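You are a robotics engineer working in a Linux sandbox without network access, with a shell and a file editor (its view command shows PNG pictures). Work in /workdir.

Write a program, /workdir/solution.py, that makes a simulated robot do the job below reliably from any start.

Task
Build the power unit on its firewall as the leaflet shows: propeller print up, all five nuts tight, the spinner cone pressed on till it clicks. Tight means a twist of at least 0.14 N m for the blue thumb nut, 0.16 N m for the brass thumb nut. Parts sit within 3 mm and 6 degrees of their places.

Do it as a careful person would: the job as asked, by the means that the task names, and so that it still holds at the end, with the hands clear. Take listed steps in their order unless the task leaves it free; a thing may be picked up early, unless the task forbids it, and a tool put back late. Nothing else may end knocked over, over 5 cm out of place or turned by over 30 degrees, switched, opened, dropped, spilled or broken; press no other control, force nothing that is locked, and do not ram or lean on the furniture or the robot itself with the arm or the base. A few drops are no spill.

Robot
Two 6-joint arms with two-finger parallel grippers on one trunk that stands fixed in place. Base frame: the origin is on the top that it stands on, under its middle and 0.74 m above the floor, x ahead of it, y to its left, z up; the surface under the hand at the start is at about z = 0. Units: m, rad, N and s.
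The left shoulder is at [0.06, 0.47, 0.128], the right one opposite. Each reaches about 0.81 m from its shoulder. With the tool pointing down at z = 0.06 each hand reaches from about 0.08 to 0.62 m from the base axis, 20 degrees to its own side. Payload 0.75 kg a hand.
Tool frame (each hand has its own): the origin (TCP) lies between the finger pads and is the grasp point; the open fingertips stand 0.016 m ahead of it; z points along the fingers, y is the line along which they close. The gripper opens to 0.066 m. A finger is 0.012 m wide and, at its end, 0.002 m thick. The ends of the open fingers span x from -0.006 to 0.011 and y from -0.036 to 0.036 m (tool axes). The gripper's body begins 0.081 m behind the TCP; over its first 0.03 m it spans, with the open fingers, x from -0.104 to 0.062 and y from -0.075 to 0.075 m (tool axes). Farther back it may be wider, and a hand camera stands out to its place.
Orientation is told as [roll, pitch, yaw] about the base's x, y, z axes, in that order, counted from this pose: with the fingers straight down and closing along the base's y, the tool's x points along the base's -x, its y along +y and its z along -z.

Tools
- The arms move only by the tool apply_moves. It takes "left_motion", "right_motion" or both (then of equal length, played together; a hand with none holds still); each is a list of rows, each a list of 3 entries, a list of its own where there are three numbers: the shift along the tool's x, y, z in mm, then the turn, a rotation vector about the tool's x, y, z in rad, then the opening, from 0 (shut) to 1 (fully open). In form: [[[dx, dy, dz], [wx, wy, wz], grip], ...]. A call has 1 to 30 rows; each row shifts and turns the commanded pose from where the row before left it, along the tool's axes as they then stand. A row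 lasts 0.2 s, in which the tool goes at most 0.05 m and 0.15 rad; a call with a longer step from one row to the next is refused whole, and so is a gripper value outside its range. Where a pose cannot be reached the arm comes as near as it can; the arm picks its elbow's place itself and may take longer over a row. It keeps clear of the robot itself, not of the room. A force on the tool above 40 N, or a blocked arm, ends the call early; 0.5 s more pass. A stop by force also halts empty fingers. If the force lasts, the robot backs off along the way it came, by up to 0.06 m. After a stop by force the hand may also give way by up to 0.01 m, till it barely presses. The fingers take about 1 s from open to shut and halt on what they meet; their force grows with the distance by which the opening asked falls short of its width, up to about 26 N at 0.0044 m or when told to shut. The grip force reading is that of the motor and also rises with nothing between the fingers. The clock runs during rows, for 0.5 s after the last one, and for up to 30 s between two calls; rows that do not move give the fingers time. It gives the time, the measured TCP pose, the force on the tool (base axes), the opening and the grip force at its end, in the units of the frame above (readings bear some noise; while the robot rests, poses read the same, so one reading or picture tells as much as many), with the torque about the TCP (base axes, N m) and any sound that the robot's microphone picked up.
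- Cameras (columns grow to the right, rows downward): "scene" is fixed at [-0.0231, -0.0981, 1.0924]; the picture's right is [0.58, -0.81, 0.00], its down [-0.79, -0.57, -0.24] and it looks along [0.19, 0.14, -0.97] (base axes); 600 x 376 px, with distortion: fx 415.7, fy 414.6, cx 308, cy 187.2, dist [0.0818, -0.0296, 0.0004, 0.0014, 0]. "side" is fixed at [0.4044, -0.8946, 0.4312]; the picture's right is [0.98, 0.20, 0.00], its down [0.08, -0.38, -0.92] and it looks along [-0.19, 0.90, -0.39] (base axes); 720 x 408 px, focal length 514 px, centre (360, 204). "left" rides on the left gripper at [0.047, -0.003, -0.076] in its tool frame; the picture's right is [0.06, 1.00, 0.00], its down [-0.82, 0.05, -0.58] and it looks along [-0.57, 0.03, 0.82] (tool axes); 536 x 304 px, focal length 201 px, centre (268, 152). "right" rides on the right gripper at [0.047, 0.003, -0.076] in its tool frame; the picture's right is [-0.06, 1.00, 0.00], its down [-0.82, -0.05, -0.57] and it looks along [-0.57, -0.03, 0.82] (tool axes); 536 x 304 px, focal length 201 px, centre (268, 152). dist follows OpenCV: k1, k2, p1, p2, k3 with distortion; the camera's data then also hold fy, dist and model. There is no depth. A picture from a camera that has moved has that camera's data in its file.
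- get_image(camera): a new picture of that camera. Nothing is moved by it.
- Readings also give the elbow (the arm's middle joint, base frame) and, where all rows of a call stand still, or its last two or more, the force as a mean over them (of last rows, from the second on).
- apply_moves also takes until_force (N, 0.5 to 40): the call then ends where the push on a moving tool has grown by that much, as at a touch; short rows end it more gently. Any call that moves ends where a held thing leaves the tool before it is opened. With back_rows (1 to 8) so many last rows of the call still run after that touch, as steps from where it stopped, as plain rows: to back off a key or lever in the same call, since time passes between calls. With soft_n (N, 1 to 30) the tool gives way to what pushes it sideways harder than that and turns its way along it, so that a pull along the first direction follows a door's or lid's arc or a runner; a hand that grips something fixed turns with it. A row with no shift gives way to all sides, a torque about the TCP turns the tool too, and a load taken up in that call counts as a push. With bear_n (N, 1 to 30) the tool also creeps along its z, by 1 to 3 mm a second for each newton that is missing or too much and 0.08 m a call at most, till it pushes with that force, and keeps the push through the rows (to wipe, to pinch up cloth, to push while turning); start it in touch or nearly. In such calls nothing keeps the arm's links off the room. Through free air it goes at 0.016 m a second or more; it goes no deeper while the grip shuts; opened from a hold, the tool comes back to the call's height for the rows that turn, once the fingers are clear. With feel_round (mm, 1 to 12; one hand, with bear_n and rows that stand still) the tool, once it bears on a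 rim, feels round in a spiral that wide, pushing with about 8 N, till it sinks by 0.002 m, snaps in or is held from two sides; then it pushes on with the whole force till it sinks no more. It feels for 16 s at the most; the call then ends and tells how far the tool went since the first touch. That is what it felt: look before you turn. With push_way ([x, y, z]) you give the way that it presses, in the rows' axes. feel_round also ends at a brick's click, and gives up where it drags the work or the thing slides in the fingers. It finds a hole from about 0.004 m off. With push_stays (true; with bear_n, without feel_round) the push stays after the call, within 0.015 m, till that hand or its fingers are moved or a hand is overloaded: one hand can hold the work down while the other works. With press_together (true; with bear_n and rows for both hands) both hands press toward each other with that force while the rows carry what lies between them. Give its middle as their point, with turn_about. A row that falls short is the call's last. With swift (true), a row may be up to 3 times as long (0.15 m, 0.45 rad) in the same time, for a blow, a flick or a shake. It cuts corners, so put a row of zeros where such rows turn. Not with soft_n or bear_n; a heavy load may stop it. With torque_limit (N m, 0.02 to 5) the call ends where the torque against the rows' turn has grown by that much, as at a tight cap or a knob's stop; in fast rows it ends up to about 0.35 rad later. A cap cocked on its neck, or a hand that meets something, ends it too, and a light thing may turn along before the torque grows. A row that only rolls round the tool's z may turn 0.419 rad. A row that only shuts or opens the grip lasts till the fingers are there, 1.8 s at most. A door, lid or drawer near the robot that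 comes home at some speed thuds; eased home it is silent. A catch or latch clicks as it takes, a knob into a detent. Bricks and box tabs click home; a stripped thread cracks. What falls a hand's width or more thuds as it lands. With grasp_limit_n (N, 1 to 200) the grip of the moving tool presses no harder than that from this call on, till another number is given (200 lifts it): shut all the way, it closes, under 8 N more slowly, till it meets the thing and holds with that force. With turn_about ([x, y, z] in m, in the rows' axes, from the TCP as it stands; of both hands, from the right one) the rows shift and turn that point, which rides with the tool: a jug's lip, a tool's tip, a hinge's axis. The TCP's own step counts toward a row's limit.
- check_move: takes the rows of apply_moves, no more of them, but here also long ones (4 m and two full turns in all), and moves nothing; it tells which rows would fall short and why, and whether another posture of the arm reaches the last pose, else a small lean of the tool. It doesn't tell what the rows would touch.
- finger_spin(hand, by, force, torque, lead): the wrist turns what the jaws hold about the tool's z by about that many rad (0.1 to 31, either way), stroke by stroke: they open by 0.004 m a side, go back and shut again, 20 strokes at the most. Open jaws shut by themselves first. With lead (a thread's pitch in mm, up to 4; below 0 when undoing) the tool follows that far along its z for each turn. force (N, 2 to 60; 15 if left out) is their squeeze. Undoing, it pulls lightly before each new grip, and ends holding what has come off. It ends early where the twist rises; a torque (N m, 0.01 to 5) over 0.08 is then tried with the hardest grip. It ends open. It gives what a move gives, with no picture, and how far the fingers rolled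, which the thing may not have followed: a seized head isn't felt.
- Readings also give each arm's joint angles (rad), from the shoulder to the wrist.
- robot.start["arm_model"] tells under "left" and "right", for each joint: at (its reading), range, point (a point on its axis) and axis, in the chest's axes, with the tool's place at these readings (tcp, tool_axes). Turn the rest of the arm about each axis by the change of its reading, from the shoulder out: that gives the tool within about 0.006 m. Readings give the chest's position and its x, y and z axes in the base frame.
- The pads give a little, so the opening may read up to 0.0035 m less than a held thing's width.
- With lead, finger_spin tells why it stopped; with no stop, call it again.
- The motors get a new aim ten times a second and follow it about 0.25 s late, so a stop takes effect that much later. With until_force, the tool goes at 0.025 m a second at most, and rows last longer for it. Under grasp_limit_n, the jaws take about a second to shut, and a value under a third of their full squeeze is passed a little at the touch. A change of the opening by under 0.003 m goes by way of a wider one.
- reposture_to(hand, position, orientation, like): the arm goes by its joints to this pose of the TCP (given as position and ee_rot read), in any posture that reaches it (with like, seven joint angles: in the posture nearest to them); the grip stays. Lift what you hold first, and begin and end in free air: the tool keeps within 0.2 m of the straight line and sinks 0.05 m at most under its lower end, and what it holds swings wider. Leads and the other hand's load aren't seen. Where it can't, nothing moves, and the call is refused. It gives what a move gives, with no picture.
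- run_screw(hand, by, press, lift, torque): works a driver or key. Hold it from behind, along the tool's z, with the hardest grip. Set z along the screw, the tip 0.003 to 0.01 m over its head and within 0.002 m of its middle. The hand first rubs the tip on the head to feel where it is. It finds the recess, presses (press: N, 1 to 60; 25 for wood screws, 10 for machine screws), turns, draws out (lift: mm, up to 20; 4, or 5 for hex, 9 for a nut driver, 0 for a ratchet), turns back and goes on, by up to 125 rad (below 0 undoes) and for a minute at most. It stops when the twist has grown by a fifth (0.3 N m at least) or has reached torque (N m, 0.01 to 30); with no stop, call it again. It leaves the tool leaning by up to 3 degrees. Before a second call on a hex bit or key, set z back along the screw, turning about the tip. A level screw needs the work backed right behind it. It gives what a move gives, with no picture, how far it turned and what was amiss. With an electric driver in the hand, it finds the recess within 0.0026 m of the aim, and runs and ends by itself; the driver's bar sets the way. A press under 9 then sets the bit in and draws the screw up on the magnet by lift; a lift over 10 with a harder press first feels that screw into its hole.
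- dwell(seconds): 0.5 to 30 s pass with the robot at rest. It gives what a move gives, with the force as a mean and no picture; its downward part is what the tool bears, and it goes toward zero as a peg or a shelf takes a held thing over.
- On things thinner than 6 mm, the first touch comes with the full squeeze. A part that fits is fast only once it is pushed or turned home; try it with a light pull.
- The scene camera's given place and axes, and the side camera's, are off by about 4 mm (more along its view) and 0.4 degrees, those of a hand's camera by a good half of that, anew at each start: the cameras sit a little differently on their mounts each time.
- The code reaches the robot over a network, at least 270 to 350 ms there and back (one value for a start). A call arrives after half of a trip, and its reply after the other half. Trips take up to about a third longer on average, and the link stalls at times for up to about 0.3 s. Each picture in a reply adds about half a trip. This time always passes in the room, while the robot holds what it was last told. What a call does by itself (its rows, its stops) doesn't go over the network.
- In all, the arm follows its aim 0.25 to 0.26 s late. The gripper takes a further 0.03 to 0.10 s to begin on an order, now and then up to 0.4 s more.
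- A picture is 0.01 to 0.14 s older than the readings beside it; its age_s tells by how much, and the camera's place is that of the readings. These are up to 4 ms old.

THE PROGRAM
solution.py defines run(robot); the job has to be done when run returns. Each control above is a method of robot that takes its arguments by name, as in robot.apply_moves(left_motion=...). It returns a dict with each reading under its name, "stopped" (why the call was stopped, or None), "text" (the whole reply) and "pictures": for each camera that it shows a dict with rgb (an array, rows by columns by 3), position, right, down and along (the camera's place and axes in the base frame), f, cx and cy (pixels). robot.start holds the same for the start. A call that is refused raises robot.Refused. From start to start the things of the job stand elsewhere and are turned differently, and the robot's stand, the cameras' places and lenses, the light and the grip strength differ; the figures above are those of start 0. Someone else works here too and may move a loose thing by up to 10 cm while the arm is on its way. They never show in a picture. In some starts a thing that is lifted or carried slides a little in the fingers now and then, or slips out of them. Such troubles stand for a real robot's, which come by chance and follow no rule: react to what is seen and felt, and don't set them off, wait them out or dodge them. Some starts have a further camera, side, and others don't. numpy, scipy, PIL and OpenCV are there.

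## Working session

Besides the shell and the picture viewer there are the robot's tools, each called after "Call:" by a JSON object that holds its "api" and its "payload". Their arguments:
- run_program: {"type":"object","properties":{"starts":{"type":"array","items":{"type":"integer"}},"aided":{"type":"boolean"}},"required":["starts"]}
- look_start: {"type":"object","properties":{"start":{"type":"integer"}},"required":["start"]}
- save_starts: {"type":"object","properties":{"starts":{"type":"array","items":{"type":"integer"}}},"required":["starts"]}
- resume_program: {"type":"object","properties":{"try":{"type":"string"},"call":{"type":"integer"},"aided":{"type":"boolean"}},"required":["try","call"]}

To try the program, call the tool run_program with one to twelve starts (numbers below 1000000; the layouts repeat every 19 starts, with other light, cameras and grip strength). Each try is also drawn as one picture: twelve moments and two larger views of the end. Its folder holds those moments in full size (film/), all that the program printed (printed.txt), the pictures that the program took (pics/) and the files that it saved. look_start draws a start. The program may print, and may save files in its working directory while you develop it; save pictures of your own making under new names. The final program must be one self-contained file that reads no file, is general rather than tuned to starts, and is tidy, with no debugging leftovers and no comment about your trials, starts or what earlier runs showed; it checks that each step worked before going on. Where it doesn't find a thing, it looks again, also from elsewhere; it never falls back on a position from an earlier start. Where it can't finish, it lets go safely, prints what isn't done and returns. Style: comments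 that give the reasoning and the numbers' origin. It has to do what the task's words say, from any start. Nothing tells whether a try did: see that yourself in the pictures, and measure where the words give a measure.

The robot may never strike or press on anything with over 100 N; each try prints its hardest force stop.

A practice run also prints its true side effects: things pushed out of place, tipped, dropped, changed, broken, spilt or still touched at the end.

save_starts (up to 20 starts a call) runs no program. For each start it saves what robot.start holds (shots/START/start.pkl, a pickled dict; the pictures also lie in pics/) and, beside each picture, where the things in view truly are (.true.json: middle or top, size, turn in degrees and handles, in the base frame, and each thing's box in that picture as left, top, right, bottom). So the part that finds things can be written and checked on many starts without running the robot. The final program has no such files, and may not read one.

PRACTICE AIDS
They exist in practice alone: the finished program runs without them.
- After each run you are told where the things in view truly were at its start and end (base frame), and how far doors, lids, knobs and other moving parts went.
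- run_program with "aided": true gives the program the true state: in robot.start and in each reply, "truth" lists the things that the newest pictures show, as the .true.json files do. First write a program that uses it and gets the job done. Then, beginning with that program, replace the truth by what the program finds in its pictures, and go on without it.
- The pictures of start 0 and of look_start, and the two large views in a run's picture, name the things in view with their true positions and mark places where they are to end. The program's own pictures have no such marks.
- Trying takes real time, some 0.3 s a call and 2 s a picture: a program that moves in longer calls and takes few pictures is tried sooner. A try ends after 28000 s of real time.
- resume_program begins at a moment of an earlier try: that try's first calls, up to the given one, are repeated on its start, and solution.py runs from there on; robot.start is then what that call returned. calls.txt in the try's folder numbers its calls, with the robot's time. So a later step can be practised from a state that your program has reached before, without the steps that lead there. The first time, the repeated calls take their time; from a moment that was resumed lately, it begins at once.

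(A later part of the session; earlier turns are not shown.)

```bash
cd /workdir && cat dev/dry.py | head -120; cat dev/mk.py
```

```text
"""Dry run of the job without pictures."""
import sys,time; sys.path.insert(0,'/workdir/dev'); sys.path.insert(0,'/workdir')
import core as S, pickle, numpy as np, types
sys.modules['solution']=S
import fake
L=int(sys.argv[1]); st,ps=pickle.load(open('v/lay%d.pkl'%L,'rb'))
class F(fake.Fake):
    def __init__(s):
        s.start=st; s.t=0; s.n=0; s.turned=0; s.width=0.01
        s.ch={k:S.Chain(s.start,k) for k in('left','right')}; s.q={k:np.array(s.start[k+'_joint angles'])[S.Chain.MOVING] for k in s.ch}
        s.M={k:s.ch[k].forward(s.q[k]) for k in s.ch}; s.g={k:.066 for k in s.ch}
    def apply_moves(s,**k):
        o=super().apply_moves(**k); s.n+=1
        for side in s.ch:
            if s.g[side]==0: o[side+'_opening']=s.width-0.0015
        if k.get('torque_limit')==0.12:
            s.turned+=1
            if s.turned%9==0: o['stopped']='torque'
        s.slow=len(k.get('left_motion') or k.get('right_motion'))==2 and not k.get('torque_limit')
        return o
f=F(); c=[t['centre'] for t in st['truth'] if 'stand' in t['name']][0]; pics=[0]
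def look(self,arm):
    arm.cal.x[6:8]=-np.array(c[:2]); arm.cal.sightings.append(0); pics[0]+=1; f.t+=0.7
    return types.SimpleNamespace(tool=arm.tool,stand=1)
S.Cell.look=look
def refresh(self,views,near=None):
    global cell; cell=self
    if all(p.pose is None for p in self.parts):
        for p,(n,P) in zip(self.parts,ps): p.pose=P
S.Cell.refresh=refresh
def recognise(kind,xy,views):
    p=min((p for p in cell.parts if p.kind is kind and p.pose is not None),key=lambda p:S.length(p.middle-xy)); f.width=kind.width
    P=p.pose
    if getattr(p,'moved',0):
        t=S.tilt_of(P); rest=min([0,*kind.resting],key=lambda r:abs(r*S.DEG-t))*S.DEG
        ax=S.unit(np.cross(S.EZ,P[:3,2])); P=S.on_floor(kind,p.middle,S.turn(ax*(rest-t))@P[:3,:3],S.floor_at(P[:3,3]))
    p.moved=1
    return S.Fit(P,10,np.array([.8,.8]))
S.recognise=recognise; S.print_shows=lambda *a:True
S.fit_part=lambda kind,P,*a,**k:S.Fit(P,10,np.array([.8]))
def bear(self,n,way,**o):
    self.glide(S.PINCH,S.apply(self.tool,S.PINCH)-S.EZ*max(way-0.003,0)); self.heard+='snap'; return True
S.Arm.bear=bear; S.Arm.twist=property(lambda s:0.3*f.slow)
_do=S.Job.do; T=[]
def do(self,step): _do(self,step); T.append('%s %.0f'%(step.kind.name[:5],f.t))
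S.Job.do=do
S.run(f); print(L,'time %.0f'%f.t,'calls',f.n,'pics',pics[0],'cpu %.0f'%time.process_time(),T)
import sys,glob
parts=sorted(glob.glob('/workdir/src/*.py'))
txt=''.join(open(p).read() for p in parts)
open('/workdir/dev/core.py','w').write(txt)
if len(sys.argv)>1: txt+=''.join(open(a).read() for a in sys.argv[1:])
open('/workdir/solution.py','w').write(txt.rstrip()+'\n')
```

```bash
cd /workdir && sed -i 's/for p,(n,P) in zip(self.parts,ps): p.pose=P/for p,(n,P) in zip(self.parts,ps): p.pose=P\n    return []/' dev/dry.py && python3 dev/mk.py && timeout 500 python3 dev/dry.py 15 && cp solution.py sol_026.py && rm -rf src_026 && cp -r src src_026; cat src/g_cell.py
```

```text
The power unit is built.
15 time 1564 calls 705 pics 128 cpu 30 ['space 365', 'motor 406', 'blue  1013', 'backp 1052', 'prope 1198', 'washe 1304', 'brass 1469', 'cone 1560']
# ------------------------------------------------------------------------------------------------
# The work cell: both arms, what they have seen, and moves that keep clear of it.
# ------------------------------------------------------------------------------------------------
class Cell:
    STAND_GUESS = np.array([0.35, 0.01])     # in the base frame: the middle of the space that both arms reach
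    # Left-hand poses (x, y, z, yaw, lean) in the base frame, mirrored for the right: high above every
    # part, and unlike enough for the calibration to tell the joints' offsets apart.
    CALIBRATION = [(0.30, 0.12, 0.22, -45, 0), (0.30, 0.10, 0.18, -90, 0), (0.30, 0.23, 0.19, -90, -12),
                   (0.36, 0.22, 0.19, 0, 15), (0.25, 0.22, 0.19, 0, 0), (0.27, 0.33, 0.25, -40, 0)]
    PARKED = (0.26, 0.43, 0.22, -10, 0)

    def __init__(self, robot):
        self.robot = robot
        self.arms = [Arm(robot, side, self.STAND_GUESS) for side in ("left", "right")]
        self.parts = [Part(kind) for kind in KINDS for _ in range(kind.count)]
        self.fixed, self.visits = None, []
        self.stand = np.eye(4)   # how far the stand has crept; fitted parts and goals ride with it
        self.working = None      # the arm that isn't parked
        self.perch = None        # the joints, in free air, from which its hand has gone down
        self.held = None         # the part in its fingers, and the part's pose in the tool frame

    @staticmethod
    def posture(arm, x, y, z, yaw, lean):
        mirror = 1 if arm.side == "left" else -1
        return arm.joints(hand_pose(apply(arm.cal.foot(), [x, mirror * y, z]), mirror * yaw * DEG, lean * DEG))

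    def look(self, arm):
        """Takes a picture, which also refines the arm's calibration."""
        picture = self.robot.get_image(camera=arm.side)["pictures"][arm.side]
        q = arm.chain.solve(camera_pose(picture) @ inverse(arm.cal.mount), arm.q)
        C, cov = arm.cal.predict(q)
        view = View(picture, C)
        view.hide_fingers(arm.cal.tool(q), arm.opening)
        match = BoardMatch(view, self.stand)
        found = match.fit(C, cov) if arm.cal.sightings else match.first_fit(C, cov)
        if found:
            arm.cal.add(q, *found)
        view.tool = view.C @ inverse(arm.cal.eye())
        view.stand = match.stand_pose() if self.fixed is not None and length(view.C[:3, 3]) < 0.32 else None
        if view.stand is not None:
            # One view tells the stand's place within 0.4 mm; smaller changes are averaged.
            crept = difference(view.stand, self.stand)
            self.stand = nudged(self.stand, crept * (1 if length(crept[:2]) + 0.05 * abs(crept[5]) > 0.001 else 0.3))
        return view

    def calibrate(self):
        """Finds the stand, and each arm's errors. Gives the pictures taken once they were known."""
        views = []
        for arm in self.arms:
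            arm.through([self.posture(arm, *self.PARKED)])
        for arm in self.arms:
            for _ in range(3):
                for place in self.CALIBRATION:
                    arm.through([self.posture(arm, *place)])
                    views += [self.look(arm)][:len(arm.cal.sightings) > 2]
                if len(arm.cal.sightings) >= 5:
                    break
            else:
                raise Trouble("the firewall stand and its board were not found")
            arm.through([self.posture(arm, *self.PARKED)])
        self.fixed = fixed_solids(self.arms)
        for arm in self.arms:
            arm.keep_out = own_solids(self.arms)
        return views

    def solids(self, without=None):
        return np.vstack([self.fixed] + [ball_solids(part.balls) for part in self.parts if part is not without])

    def travel(self, arm, q, width=None):
        """Takes an arm to the joints q, opening its empty fingers to a width on the way. Only one arm
        works at a time; the other waits by its foot."""
        if self.working not in (None, arm):
            self.park()
        self.working = arm
        part, H = self.held or (None, None)
        balls = hand_balls(max(arm.opening, width or 0), placed(H, part.kind.balls) if part else np.zeros((0, 4)))
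        knots = route(arm, q, balls, np.vstack([self.solids(part), CLUTTER]))
        if width:
            arm.grip = min(width / OPEN, 1)
        self.perch, way = None, np.array([arm.q] + knots)
        try:
            arm.through(knots)
        except Trouble as trouble:
            if arm.reply["stopped"]:
                raise
            # The robot has fallen short to keep clear of itself. Only the way back is known to be open.
            leg = (length(way[:-1] - arm.q) + length(way[1:] - arm.q) - length(way[1:] - way[:-1])).argmin()
            arm.through(way[leg::-1])
            raise NoWay(trouble) from None
        self.perch = q

    def withdraw(self):
        """Takes the working hand straight up to the height from which it came down."""
        arm = self.working
        rise = 0 if self.perch is None else arm.cal.tool(self.perch)[2, 3] - arm.tool[2, 3]
        if rise > 0.003:
            arm.through(arm.straight(raised(arm.tool, rise), arm.q) or [self.perch], speed=0.5)

    def park(self):
        if self.working:
            self.travel(self.working, self.posture(self.working, *self.PARKED))
        self.working, self.perch = None, None

    def visit(self, point, distance, without=None, arms=None):
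        """Takes a picture of a point, from a side that it hasn't been seen from if there is one.
        Gives a list of the one view, or of none."""
        def cost(option):
            arm, (own, yaw, q) = option
            again = sum(max(1.3 - abs(wrap(yaw - side)), 0) for side in sides)
            return own + 2.5 * again + 0.6 * abs(q - arm.q) @ REACH_PER_JOINT + 0.7 * (arm is not self.working)

        sides = [side for place, side in self.visits if length(place - point) < 0.02]
        solids = self.solids(without)
        options = [(arm, option) for arm in arms or self.arms for option in viewpoints(arm, point, solids, distance)]
        for arm, (_, yaw, q) in sorted(options, key=cost)[:3]:
            try:
                self.travel(arm, q, OPEN)
            except NoWay:
                continue
            self.visits = self.visits[-40:] + [(point, yaw)]
            return [self.look(arm)]
        return []

    def check_stand(self):
        """Looks at the stand till its place is confirmed."""
        views = [self.look(self.working)] if self.working else []
        for _ in range(3):
            if all(view.stand is None for view in views):
                views = self.visit(PLY_TOP * EZ, 0.22)

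    def survey(self, ahead=0.0):
        """Looks over the whole table, each arm on its own side, at places shifted so far ahead."""
        places = [(0.06, 0.44), (0.06, 0.26), (0.06, 0.08), (-0.12, 0.08),
                  (-0.3, 0.08), (-0.3, 0.26), (-0.12, 0.26), (-0.12, 0.44)]
        return [view for arm, mirror in zip(self.arms, (1, -1)) for x, y in places
                for view in self.visit(np.array([x + ahead, mirror * y, BOARD_TOP]), 0.27, arms=[arm])]

    def refresh(self, views, near=None):
        """Finds missing parts in the views, and parts that have been moved to within 0.1 m of near.
        Gives what nearly matches but has been seen only from afar, the likeliest first."""
        def free(point):
            solids = self.solids()
            solids[:len(self.fixed), 7] = 0
            return clearance(np.array([[*point[:2], floor_at(point) + 0.011, 0]]), solids[FLOORS:]) > 0.002

        def still_there(part):
            return sureness(fit_part(part.kind, part.pose, LOOSE, best_views(views, part.middle))) > SURE

        hints = []
        for kind in KINDS:
            loose = [part for part in self.parts if part.kind is kind and not part.fitted]
            if not loose or (near is None and all(part.pose is not None for part in loose)):
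                continue
            places = [xy for xy in clue_places(kind, views) if free(xy)]
            places = [xy for xy, resident in zip(RESTS, (BACKPLATE, WASHER, PROPELLER))
                      if resident is kind and loose[0].pose is None] + places
            tried = 0
            for xy in places:
                missing = [part for part in loose if part.pose is None]
                seen = best_views(views, np.r_[xy, floor_at(xy) + kind.height / 2])
                if len(seen) < 2 or not (missing or near is not None and length(xy - near[:2]) < 0.1):
                    continue
                tried += 1
                if tried > (4 + 8 * kind.count if missing else 1 + kind.count // 2):
                    break
                found = Part(kind, (fit := recognise(kind, xy, seen)).pose)
                if not (free(found.middle) or floor_at(xy) == REST_TOP):
                    continue
                if sureness(fit) > SURE:
                    moved = [part for part in loose if part.pose is not None
                             and length(part.middle - found.middle) < 0.125 and not still_there(part)]
                    for part in (missing + sorted(moved, key=lambda part: length(part.middle - found.middle)))[:1]:
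                        part.pose = found.pose
                elif sureness(fit) > SURE - 0.15 and length(seen[0].C[:3, 3] - found.middle) > 0.24:
                    hints.append((sureness(fit), found))
        return [found for _, found in sorted(hints, key=lambda hint: -hint[0])]

    def hunt(self, part, near=None, views=()):
        """Looks for a part in the views at hand and about a place, or else all over the table.
        Tells whether it was found."""
        def looks():
            if near is None:
                for ahead in (0.06, -0.05, 0):
                    yield self.survey(ahead)
                    points = [hint.middle for hint in hints if hint.kind is part.kind][:3]
                    yield [view for point in points for _ in range(2) for view in self.visit(point, 0.2)]
            else:
                spot = np.r_[near[:2], BOARD_TOP]
                yield []
                yield [view for _ in range(2) for view in self.visit(spot, 0.27)]
                yield [view for step in ring(0.09, 0, 5) for view in self.visit(spot + step, 0.25)]

        part.pose, views = None, list(views)
        for more in looks():
            views += more
            hints = self.refresh(views) if views else []
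            if part.pose is not None:
                return True
        return False

    def inspect(self, part):
        """Measures a loose part's pose from two sides, close by."""
        for _ in range(4):
            if part.pose is None and not self.hunt(part):
                raise Hopeless(f"a {part.kind.name} was not found")
            point, views = part.middle, []
            for count in (2, 1):
                views += [view for _ in range(count) for view in self.visit(point, 0.2, part)]
                fit = recognise(part.kind, point, views)
                if len(fit.shares) > 1 and np.sort(fit.shares)[-2:].mean() > SURE - 0.05:
                    part.pose = fit.pose
                    self.refresh(views, point)
                    return
            self.hunt(part, point, views)
        raise Trouble(f"a {part.kind.name} could not be seen well enough")
```

```bash
cd /workdir && cat src/i_job.py
```

```text
# ------------------------------------------------------------------------------------------------
# The job.
# ------------------------------------------------------------------------------------------------
# The leaflet's steps. foot: the height down to which a part slides. For a nut also the height at
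# which it is seated, its thread's pitch, and the twist (N m) that the task asks for.
Step = namedtuple("Step", "kind foot seat pitch twist", defaults=(None, None, None))
LEAFLET = [Step(SPACER, PLY_TOP), Step(MOTOR, 0.059), Step(BLUE_NUT, 0.068, 0.063, 0.0008, 0.14),
           Step(BACKPLATE, 0.103), Step(PROPELLER, 0.107), Step(WASHER, 0.118),
           Step(BRASS_NUT, 0.129, 0.121, 0.00125, 0.16), Step(CONE, 0.107)]
BLADES = np.pi / 2       # the leaflet's view from above shows the blades across the stand
STROKE = 2.8             # the last joint turns about 3 rad either way
EMPTY = 0.001            # shut fingers read 0 with nothing between them, and 2 mm on the thinnest part


def doubt(kind, P, tool, shift, slide, pivot):
    """The covariance of a held part's pose: it is centred between the pads, known within shift along
    them, and may have slid down and pivoted about the line along which they close."""
    across = tool[:3, 1]
    lever = apply(P, kind.middle[:3, 3]) - apply(tool, PINCH)
    along_pads = np.eye(3) - np.outer(across, across)
    ways = [np.r_[slide * along_pads[2], 0, 0, 0], pivot * np.r_[np.cross(across, lever), across],
            np.r_[0, 0, 0, (DEG + pivot) * P[:3, 2]]]
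    cov = np.diag([0.2 * MM] * 3 + [0.3 * DEG] * 3) ** 2 + sum(np.outer(way, way) for way in ways)
    cov[:3, :3] += shift ** 2 * along_pads
    return cov


class Job:
    def __init__(self, robot):
        self.cell = Cell(robot)
        self.done = []

    # ---- Taking and leaving a part ----

    def check_hold(self, kind):
        # The pads give, so the opening reads about 1.5 mm less than the part's width.
        if not -0.0035 - kind.taper < self.cell.working.opening + 0.0015 - kind.width < 0.0035:
            raise Trouble(f"the fingers don't hold the {kind.name}")

    def take(self, part, carry):
        cell, arm, kind = self.cell, carry.arm, part.kind
        part.pose = carry.pick.M @ inverse(carry.hold)
        cell.travel(arm, carry.pick.high, spread(kind))
        arm.line(raised(carry.pick.M, min(0.03, arm.tool[2, 3] - carry.pick.M[2, 3])))
        view = cell.look(arm)
        fit = fit_part(kind, part.pose, np.diag([0.001, 0.001, 0.0003, DEG, DEG, DEG]) ** 2, [view], (0.002, 0, 0))
        if len(fit.shares) and fit.shares[0] < 0.2:
            raise Trouble(f"the {kind.name} is not where it was seen")
        # No carry turns the propeller over, so the side that is up now will be up on the shaft.
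        if kind is PROPELLER and not print_shows(fit.pose, view):
            raise Trouble("the propeller's print does not show on top")
        target = apply(carry.pick.M, PINCH)
        arm.glide(PINCH, target + 0.006 * EZ, step=0.008)
        arm.settle(PINCH, target, 0.001, 0.0012)
        if fingertips(kind, carry.pick.M) < TOUCH:
            arm.bear(1, 0.002)       # a thin part that lies flat is taken with the fingertips on the floor
        arm.set_grip(0)
        self.check_hold(kind)
        # The pads centre the part and set its axis along them.
        H = inverse(arm.tool) @ part.pose @ pose(kind.pinch * EZ)
        H = nudged(H, np.r_[0, -H[1, 3], 0, swing(H[:3, 2], unit(H[:3, 2] * [1, 0, 1]))])
        cell.held = part, H @ pose(-kind.pinch * EZ)
        arm.servo.add_load(kind.weight)
        cell.withdraw()
        self.check_hold(kind)

    def let_go(self):
        cell, arm = self.cell, self.cell.working
        part, H = cell.held
        part.pose, cell.held = arm.tool @ H, None
        arm.servo.add_load(-part.kind.weight)
        arm.set_grip(spread(part.kind, leaving=True))
        cell.withdraw()

    def free_hand(self):
        """Opens the working hand's fingers a little, if they are shut, and takes it up into free air."""
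        arm = self.cell.working
        if arm and arm.grip == 0:
            arm.set_grip(max(arm.opening + 0.008, 0.02))
        if arm:
            self.cell.withdraw()

    def gauge(self):
        """Measures how the part sits in the fingers. Gives its pose in the tool frame as the arm's
        readings have it, which takes in what error is left in them here."""
        cell, arm = self.cell, self.cell.working
        part, H = cell.held
        view = cell.look(arm)
        P = view.tool @ H
        fit, slid = (fit_part(part.kind, P, doubt(part.kind, P, view.tool, *spreads), [view], reaches, halo=0.7)
                     for spreads, reaches in [((0.0004, 0.001, 0.5 * DEG), (0.002, 0, 0)),
                                              ((0.001, 0.005, 8 * DEG), (0.008, 0.004, 0.002, 0, 0))])
        if slid.merit > 1.15 * fit.merit + 2:
            fit = slid
        if fit.shares.max(initial=0) > 0.3:
            P = fit.pose
        cell.held = part, inverse(view.tool) @ P
        return inverse(arm.tool) @ P

    def put_down(self, carry):
        """Sets the held part on the free spot that the carry ends at."""
        cell, arm = self.cell, carry.arm
        cell.travel(arm, carry.put.high)
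        part, H = cell.held[0], self.gauge()
        lowest = apply(carry.put.M @ H, part.kind.points)[:, 2].min()
        M = raised(carry.put.M, max(apply(carry.goal, part.kind.points)[:, 2].min() - lowest, -0.001))
        if arm.opening < 0.005:
            # Only a disc that has flipped in the fingers is that thin. Set down aslant, it falls flat.
            arm.line(raised(M @ pose(R=turn(15 * DEG * EX)), 2 * part.kind.radius))
            arm.bear(2, 2 * part.kind.radius)
        else:
            arm.line(raised(M, 0.015))
            arm.glide(PINCH, apply(M, PINCH) + 0.003 * EZ)
            arm.bear(2, 0.008)
        self.let_go()
        part.pose = raised(part.pose, floor_at(part.middle) - apply(part.pose, part.kind.points)[:, 2].min())

    # ---- Putting a part on its pin ----

    def thread(self, carry):
        """Lowers the held part over its pin till it bears on its seat. If it stands on the pin's end
        instead, it is measured anew, and then aimed a little to one side after another."""
        cell, arm = self.cell, carry.arm
        kind = cell.held[0].kind
        top = pin_top(kind)
        cell.travel(arm, carry.put.high)
        for aside in np.vstack([np.zeros((2, 3)), ring(0.0012, 0, 4)]):
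            self.check_hold(kind)
            H = self.gauge()
            goal = cell.stand @ carry.goal
            foot, xy = H[:3, 3], (goal[:3, 3] + aside)[:2]
            if tilt_of(arm.tool @ H) > 15 * DEG:
                raise Trouble(f"the {kind.name} has turned in the fingers")
            arm.line(pose([*xy, top + 0.011], goal[:3, :3]) @ inverse(H))
            # Going on downward keeps each joint on the same side of its friction.
            for above in (0.007, 0.004, 0.003, 0.003, 0.003):
                at = apply(arm.tool, foot)
                if length(at[:2] - xy) < 0.0004 and at[2] < top + 0.0055:
                    break
                arm.glide(foot, np.r_[xy, np.clip(at[2] - 0.001, top + 0.002, top + above)])
            arm.glide(foot, np.r_[xy, top - 0.006], free=False)
            if self.press_home(kind, foot, goal):
                return
            cell.withdraw()
        raise Trouble(f"the {kind.name} does not go on")

    def press_home(self, kind, foot, goal):
        """Tells whether the part, which has just been led on to its pin, has gone all the way down."""
        def left():
            return apply(arm.tool, foot)[2] - goal[2, 3]

        arm, whole_way = self.cell.working, pin_top(kind) - goal[2, 3]
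        # A part that meets the pin's end may be pushed 3 mm up in the fingers, as if it had gone on.
        # So after a touch (friction alone reads up to 5 N) it has to go deeper than that.
        if left() > whole_way - 0.003 or arm.force[2] > 9:
            arm.bear(3, 0.006)
            if left() > whole_way - 0.0045:
                return False
        arm.heard = ""
        if left() > 0.012:
            arm.glide(foot, goal[:3, 3] + 0.005 * EZ, free=False)
        if kind is CONE:
            # It has play on its seat and snaps only near the middle. A harder push would tilt the hand.
            for newtons, options in [(6, {}), (8, {"feel_round": 5}), (15, {})]:
                arm.bear(newtons, left() + 0.003, **options)
                if "snap" in arm.heard or "click" in arm.heard:
                    return True
            return False
        for newtons in (2, 6):
            arm.bear(newtons, left() + 0.003)
            # Fingertips that reach below a thin part's foot may meet what it goes on first.
            if left() < 0.002 + max(0.0045 - kind.pinch, 0):
                self.check_hold(kind)
                return True
        return False

    def on_pin(self, part):
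        """Looks at a part that should be on its pin. Gives its pose, turned as it is seen there, or None."""
        cov = np.diag([0.0006, 0.0006, 0.003, DEG, DEG, 3 * DEG]) ** 2
        cell = self.cell
        # The propeller's long blades are found only from within about 6 degrees.
        turns = [pose(R=turn(angle * DEG * EZ)) for angle in (range(-14, 15, 7) if part.kind is PROPELLER else [0])]
        views = [cell.look(cell.working)]
        for more in (2, 0):
            P = cell.stand @ part.pose
            fit = max((fit_part(part.kind.on_pin, P @ T, cov, views, (0.004, 0.002, 0, 0), halo=0.7) for T in turns),
                      key=lambda fit: fit.merit)
            if fit.shares.max(initial=0) > 0.4 and length(difference(fit.pose, P)[:2]) < 0.002:
                return part.pose @ pose(R=turn(difference(fit.pose, P)[5] * EZ))
            views += [view for _ in range(more) for view in cell.visit(part.middle, 0.2, part)]
        return None

    def square(self, propeller):
        """Turns the propeller on its shaft till it is seen within 2 degrees of its place. Fingers that
        shift as they let go of it, or of the washer, may rub its hub round."""
        cell = self.cell
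        for _ in range(4):
            try:
                if (seen := self.on_pin(propeller)) is None:
                    return
                propeller.pose, error = seen, wrap(bearing(seen[:3, 0]) - BLADES, np.pi)
                goal = seen @ pose(R=turn(-error * EZ))
                if abs(error) < 2 * DEG or not (carry := Planner(cell, propeller).direct(goal, 26 * DEG)):
                    return
                arm, M = carry.arm, cell.stand @ carry.pick.M
                cell.travel(arm, carry.pick.high, spread(PROPELLER))
                arm.line(raised(M, 0.015))
                arm.glide(PINCH, apply(M, PINCH) + 0.005 * EZ)
                arm.rest_at(PINCH, apply(M, PINCH), 0.001, 0.0013)
                arm.set_grip(0)
                self.check_hold(PROPELLER)
                arm.roll(error)
                arm.set_grip(spread(PROPELLER))
                propeller.pose = goal
            except Trouble as trouble:
                print(f"{trouble}; trying again")
            self.free_hand()

    def plan(self, part, goal, moves):
        """The next carry for a part, and whether it ends on the pin. A steep lean is precise enough
        for a pin only as a last resort, so for its first two moves the part is rather handed on."""
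        planners = [Planner(self.cell, part, slack) for slack in (0, 0.003, 0.007)]
        for planner in planners[:moves] if moves > 1 else ():
            if carry := planner.direct(goal, 40 * DEG):
                return carry, True
        for planner in planners:
            if carry := planner.direct(goal, 26 * DEG):
                return carry, True
            if carry := planner.aside(goal):
                return carry, False
            if carry := planner.direct(goal, 40 * DEG):
                return carry, True
        raise Trouble(f"no hand can take the {part.kind.name} where it lies")

    def fit(self, part, goal):
        """Brings a part to its goal: by way of free spots if it has to be set upright or handed on."""
        cell, moves, mishaps, upset = self.cell, 0, 0, False
        while mishaps < 7 and moves < 8:
            try:
                if upset and self.recover(goal):
                    return
                upset = False
                cell.inspect(part)
                carry, final = self.plan(part, goal, moves)
                self.take(part, carry)
                if not final:
                    self.put_down(carry)
                    moves += 1
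                    continue
                self.thread(carry)
                self.let_go()
                while part.kind is CONE and "pop" in carry.arm.heard and mishaps < 7:
                    mishaps += 1     # it has come off its catch, and sits loosely in its place
                    self.take(part, carry._replace(pick=carry.put._replace(M=cell.stand @ carry.put.M)))
                    self.thread(carry)
                    self.let_go()
                # It was felt going home. If it doesn't show there, it must not show nearby either.
                part.pose = carry.goal
                seen = self.on_pin(part)
                if seen is not None or not cell.hunt(part, goal[:3, 3]):
                    part.pose, part.fitted = carry.goal if seen is None else seen, True
                    return
                mishaps += 1
            except Trouble as trouble:
                print(f"{trouble}; trying again")
                mishaps, upset = mishaps + 1, True
        raise Hopeless(f"the {part.kind.name} could not be put on")

    def recover(self, goal):
        """Gets the working hand back up into free air, empty. Tells whether the part that it held has
        slid on to its goal by itself."""
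        cell, arm = self.cell, self.cell.working
        if not cell.held:
            self.free_hand()
            return False
        part, H = cell.held
        part.pose = arm.tool @ H
        if arm.opening > EMPTY:
            cell.withdraw()
            carry = Planner(cell, part).aside(goal, [(0, arm, None, inverse(H))])
            if not carry:
                raise Hopeless(f"there is no place to put the {part.kind.name} down")
            self.put_down(carry)
            return False
        cell.held, fell_from = None, part.middle
        arm.servo.add_load(-part.kind.weight)
        cell.withdraw()
        if cell.hunt(part, fell_from) or length((fell_from - goal[:3, 3])[:2]) > 0.02:
            return False
        part.pose = goal
        part.pose = self.on_pin(part)
        part.fitted = part.pose is not None
        return part.fitted

    # ---- Tightening a nut ----

    def regrip(self, nut, point, angle):
        """Opens the fingers, rolls the last joint back to an angle, and shuts them with the nut at a
        point of the tool frame. The arm drifts as it rolls, so it is centred before and after."""
        cell, arm = self.cell, self.cell.working
        target = apply(cell.stand @ nut.pose, (nut.kind.pinch + 0.001) * EZ)
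        arm.set_grip(nut.kind.width + NUT_PLAY)
        arm.rest_at(NUT_GRIP, target, 0.0015, 0.002)
        if not arm.roll(angle - arm.rolled, torque_limit=0.2):
            raise Trouble(f"the fingers have caught beside a {nut.kind.name}")
        arm.rest_at(point, target, 0.001, 0.0013)
        arm.set_grip(0)
        self.check_hold(nut.kind)

    def tighten(self, nut, step):
        """Turns a stiff nut on in small steps, reading the twist. Tells whether it is tight, or else
        runs freely. The reading holds 0.02 N m of the wrist's friction and as much noise; the pads
        slip at 0.2 to 0.3 N m, so they can't strip the thread."""
        arm, most = self.cell.working, 0.0
        # Slipping pads squeeze the nut out along the tool's x. So it is held in their middle, and with
        # the tool's x along the arm, whose friction then resists; and each grip is a short one.
        for angle in (-0.3, -0.6, 0.0):
            self.regrip(nut, PINCH, angle)
            start, twist = arm.tool, 0.0
            for _ in range(12):
                arm.roll(0.06, step=0.04)
                most, twist = max(most, (twist + arm.twist) / 2), arm.twist
                if most > step.twist + 0.1 or length(difference(arm.tool, start)[:2]) > 0.003:
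                    break
            if not 0.08 < most < step.twist + 0.055:
                break
        if 0.08 < most < step.twist + 0.03:
            raise Trouble(f"the fingers slip on a {nut.kind.name}")
        return most > 0.08

    def spin_down(self, nut, step):
        """Turns a nut, stroke by stroke, till it is tight; its pose follows the thread."""
        cell = self.cell
        arm, stance = Planner(cell, nut).over_nut()
        cell.travel(arm, stance.high, spread(nut.kind, leaving=True))
        arm.line(raised(cell.stand @ stance.M, 0.015))
        cell.look(arm)
        target = apply(cell.stand @ stance.M, NUT_GRIP)
        arm.glide(NUT_GRIP, target + 0.005 * EZ)
        arm.settle(NUT_GRIP, target + 0.001 * EZ, 0.001, 0.0015)
        per_radian, gripped = step.pitch / (2 * np.pi), False
        for _ in range(30):
            if not gripped or arm.rolled > STROKE - 0.3:
                self.regrip(nut, NUT_GRIP, -STROKE)
            # A fast stroke stops 0.35 rad late, so the last 2.3 rad are made in short and slow ones.
            before, ahead = arm.rolled, (nut.pose[2, 3] - step.seat) / per_radian - 2.3
            angle, pace = (ahead, 0.41) if ahead > 0.3 else (1.0, 0.11)
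            gripped = arm.roll(min(angle, STROKE - before), pace, torque_limit=0.12) and arm.twist < 0.11
            nut.pose[2, 3] = max(nut.pose[2, 3] - (arm.rolled - before) * per_radian, step.seat)
            if not gripped and self.tighten(nut, step):
                arm.set_grip(nut.kind.width + 0.006)
                cell.withdraw()
                return
        raise Trouble(f"a {nut.kind.name} does not get tight")

    def screw(self, nut, step):
        cell = self.cell
        xy = STUDS[length(STUDS - nut.pose[:2, 3]).argmin()] if nut.kind is BLUE_NUT else np.zeros(2)
        nut.pose, stiff = pose([*xy, step.foot]), 0
        for attempt in range(8):
            try:
                if attempt:
                    self.free_hand()
                    cell.check_stand()
                self.spin_down(nut, step)
                cell.check_stand()
                # Stiffness well short of the thread's end may be a caught finger: it is tried twice more.
                stiff += 1
                if nut.pose[2, 3] < step.seat + 0.7 * step.pitch or stiff > 2:
                    return
                print(f"a {nut.kind.name} is stiff too early; trying again")
            except Trouble as trouble:
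                print(f"{trouble}; trying again")
        raise Hopeless(f"a {nut.kind.name} could not be tightened")

    # ---- The whole ----

    def do(self, step):
        def leftness(point):
            return np.subtract(*(length((point - arm.shoulder)[:2]) for arm in reversed(cell.arms)))

        cell, kind = self.cell, step.kind
        parts = [part for part in cell.parts if part.kind is kind]
        propeller = next(part for part in cell.parts if part.kind is PROPELLER)
        # The cone's slots go over the blades.
        yaw = bearing(propeller.pose[:3, 0]) if kind is CONE else BLADES if kind is PROPELLER else 0
        goals = [pose([*xy, step.foot], turn(yaw * EZ)) for xy in (STUDS if kind.count == 4 else [(0, 0)])]
        # The part that lies farthest to the left goes on the stud that is farthest to the left.
        for goal in sorted(goals, key=lambda goal: -leftness(goal[:3, 3])):
            self.fit(max((part for part in parts if not part.fitted),
                         key=lambda part: -1 if part.pose is None else leftness(part.middle)), goal)
        for nut in sorted(parts, key=lambda nut: leftness(nut.middle)) if step.pitch else ():
            self.screw(nut, step)
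        if kind in (PROPELLER, WASHER):
            self.square(propeller)
        self.done.append(step)

    def build(self):
        cell = self.cell
        views = cell.calibrate()
        for _ in range(2):
            views += cell.survey()
            cell.refresh(views)
            if all(part.pose is not None for part in cell.parts):
                break
        for step in LEAFLET:
            self.do(step)

    def leave(self):
        """Lets go of whatever is still held, low over what lies below it, and takes the hands away."""
        cell, arm = self.cell, self.cell.working
        for _ in range(3):
            try:
                if cell.held and arm.opening > EMPTY:
                    for _ in range(2):
                        arm.bear(3, 0.075)
                    self.let_go()
                cell.held = None
                self.free_hand()
                return cell.park()
            except Trouble as trouble:
                print(f"{trouble}; trying again")


def run(robot):
    job = Job(robot)
    try:
        job.build()
    except (Trouble, Hopeless) as trouble:
        print(f"Stopped: {trouble}.")
    job.leave()
    left = [step.kind.name for step in LEAFLET if step not in job.done]
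    print("Not done: " + ", ".join(left) + "." if left else "The power unit is built.")
```

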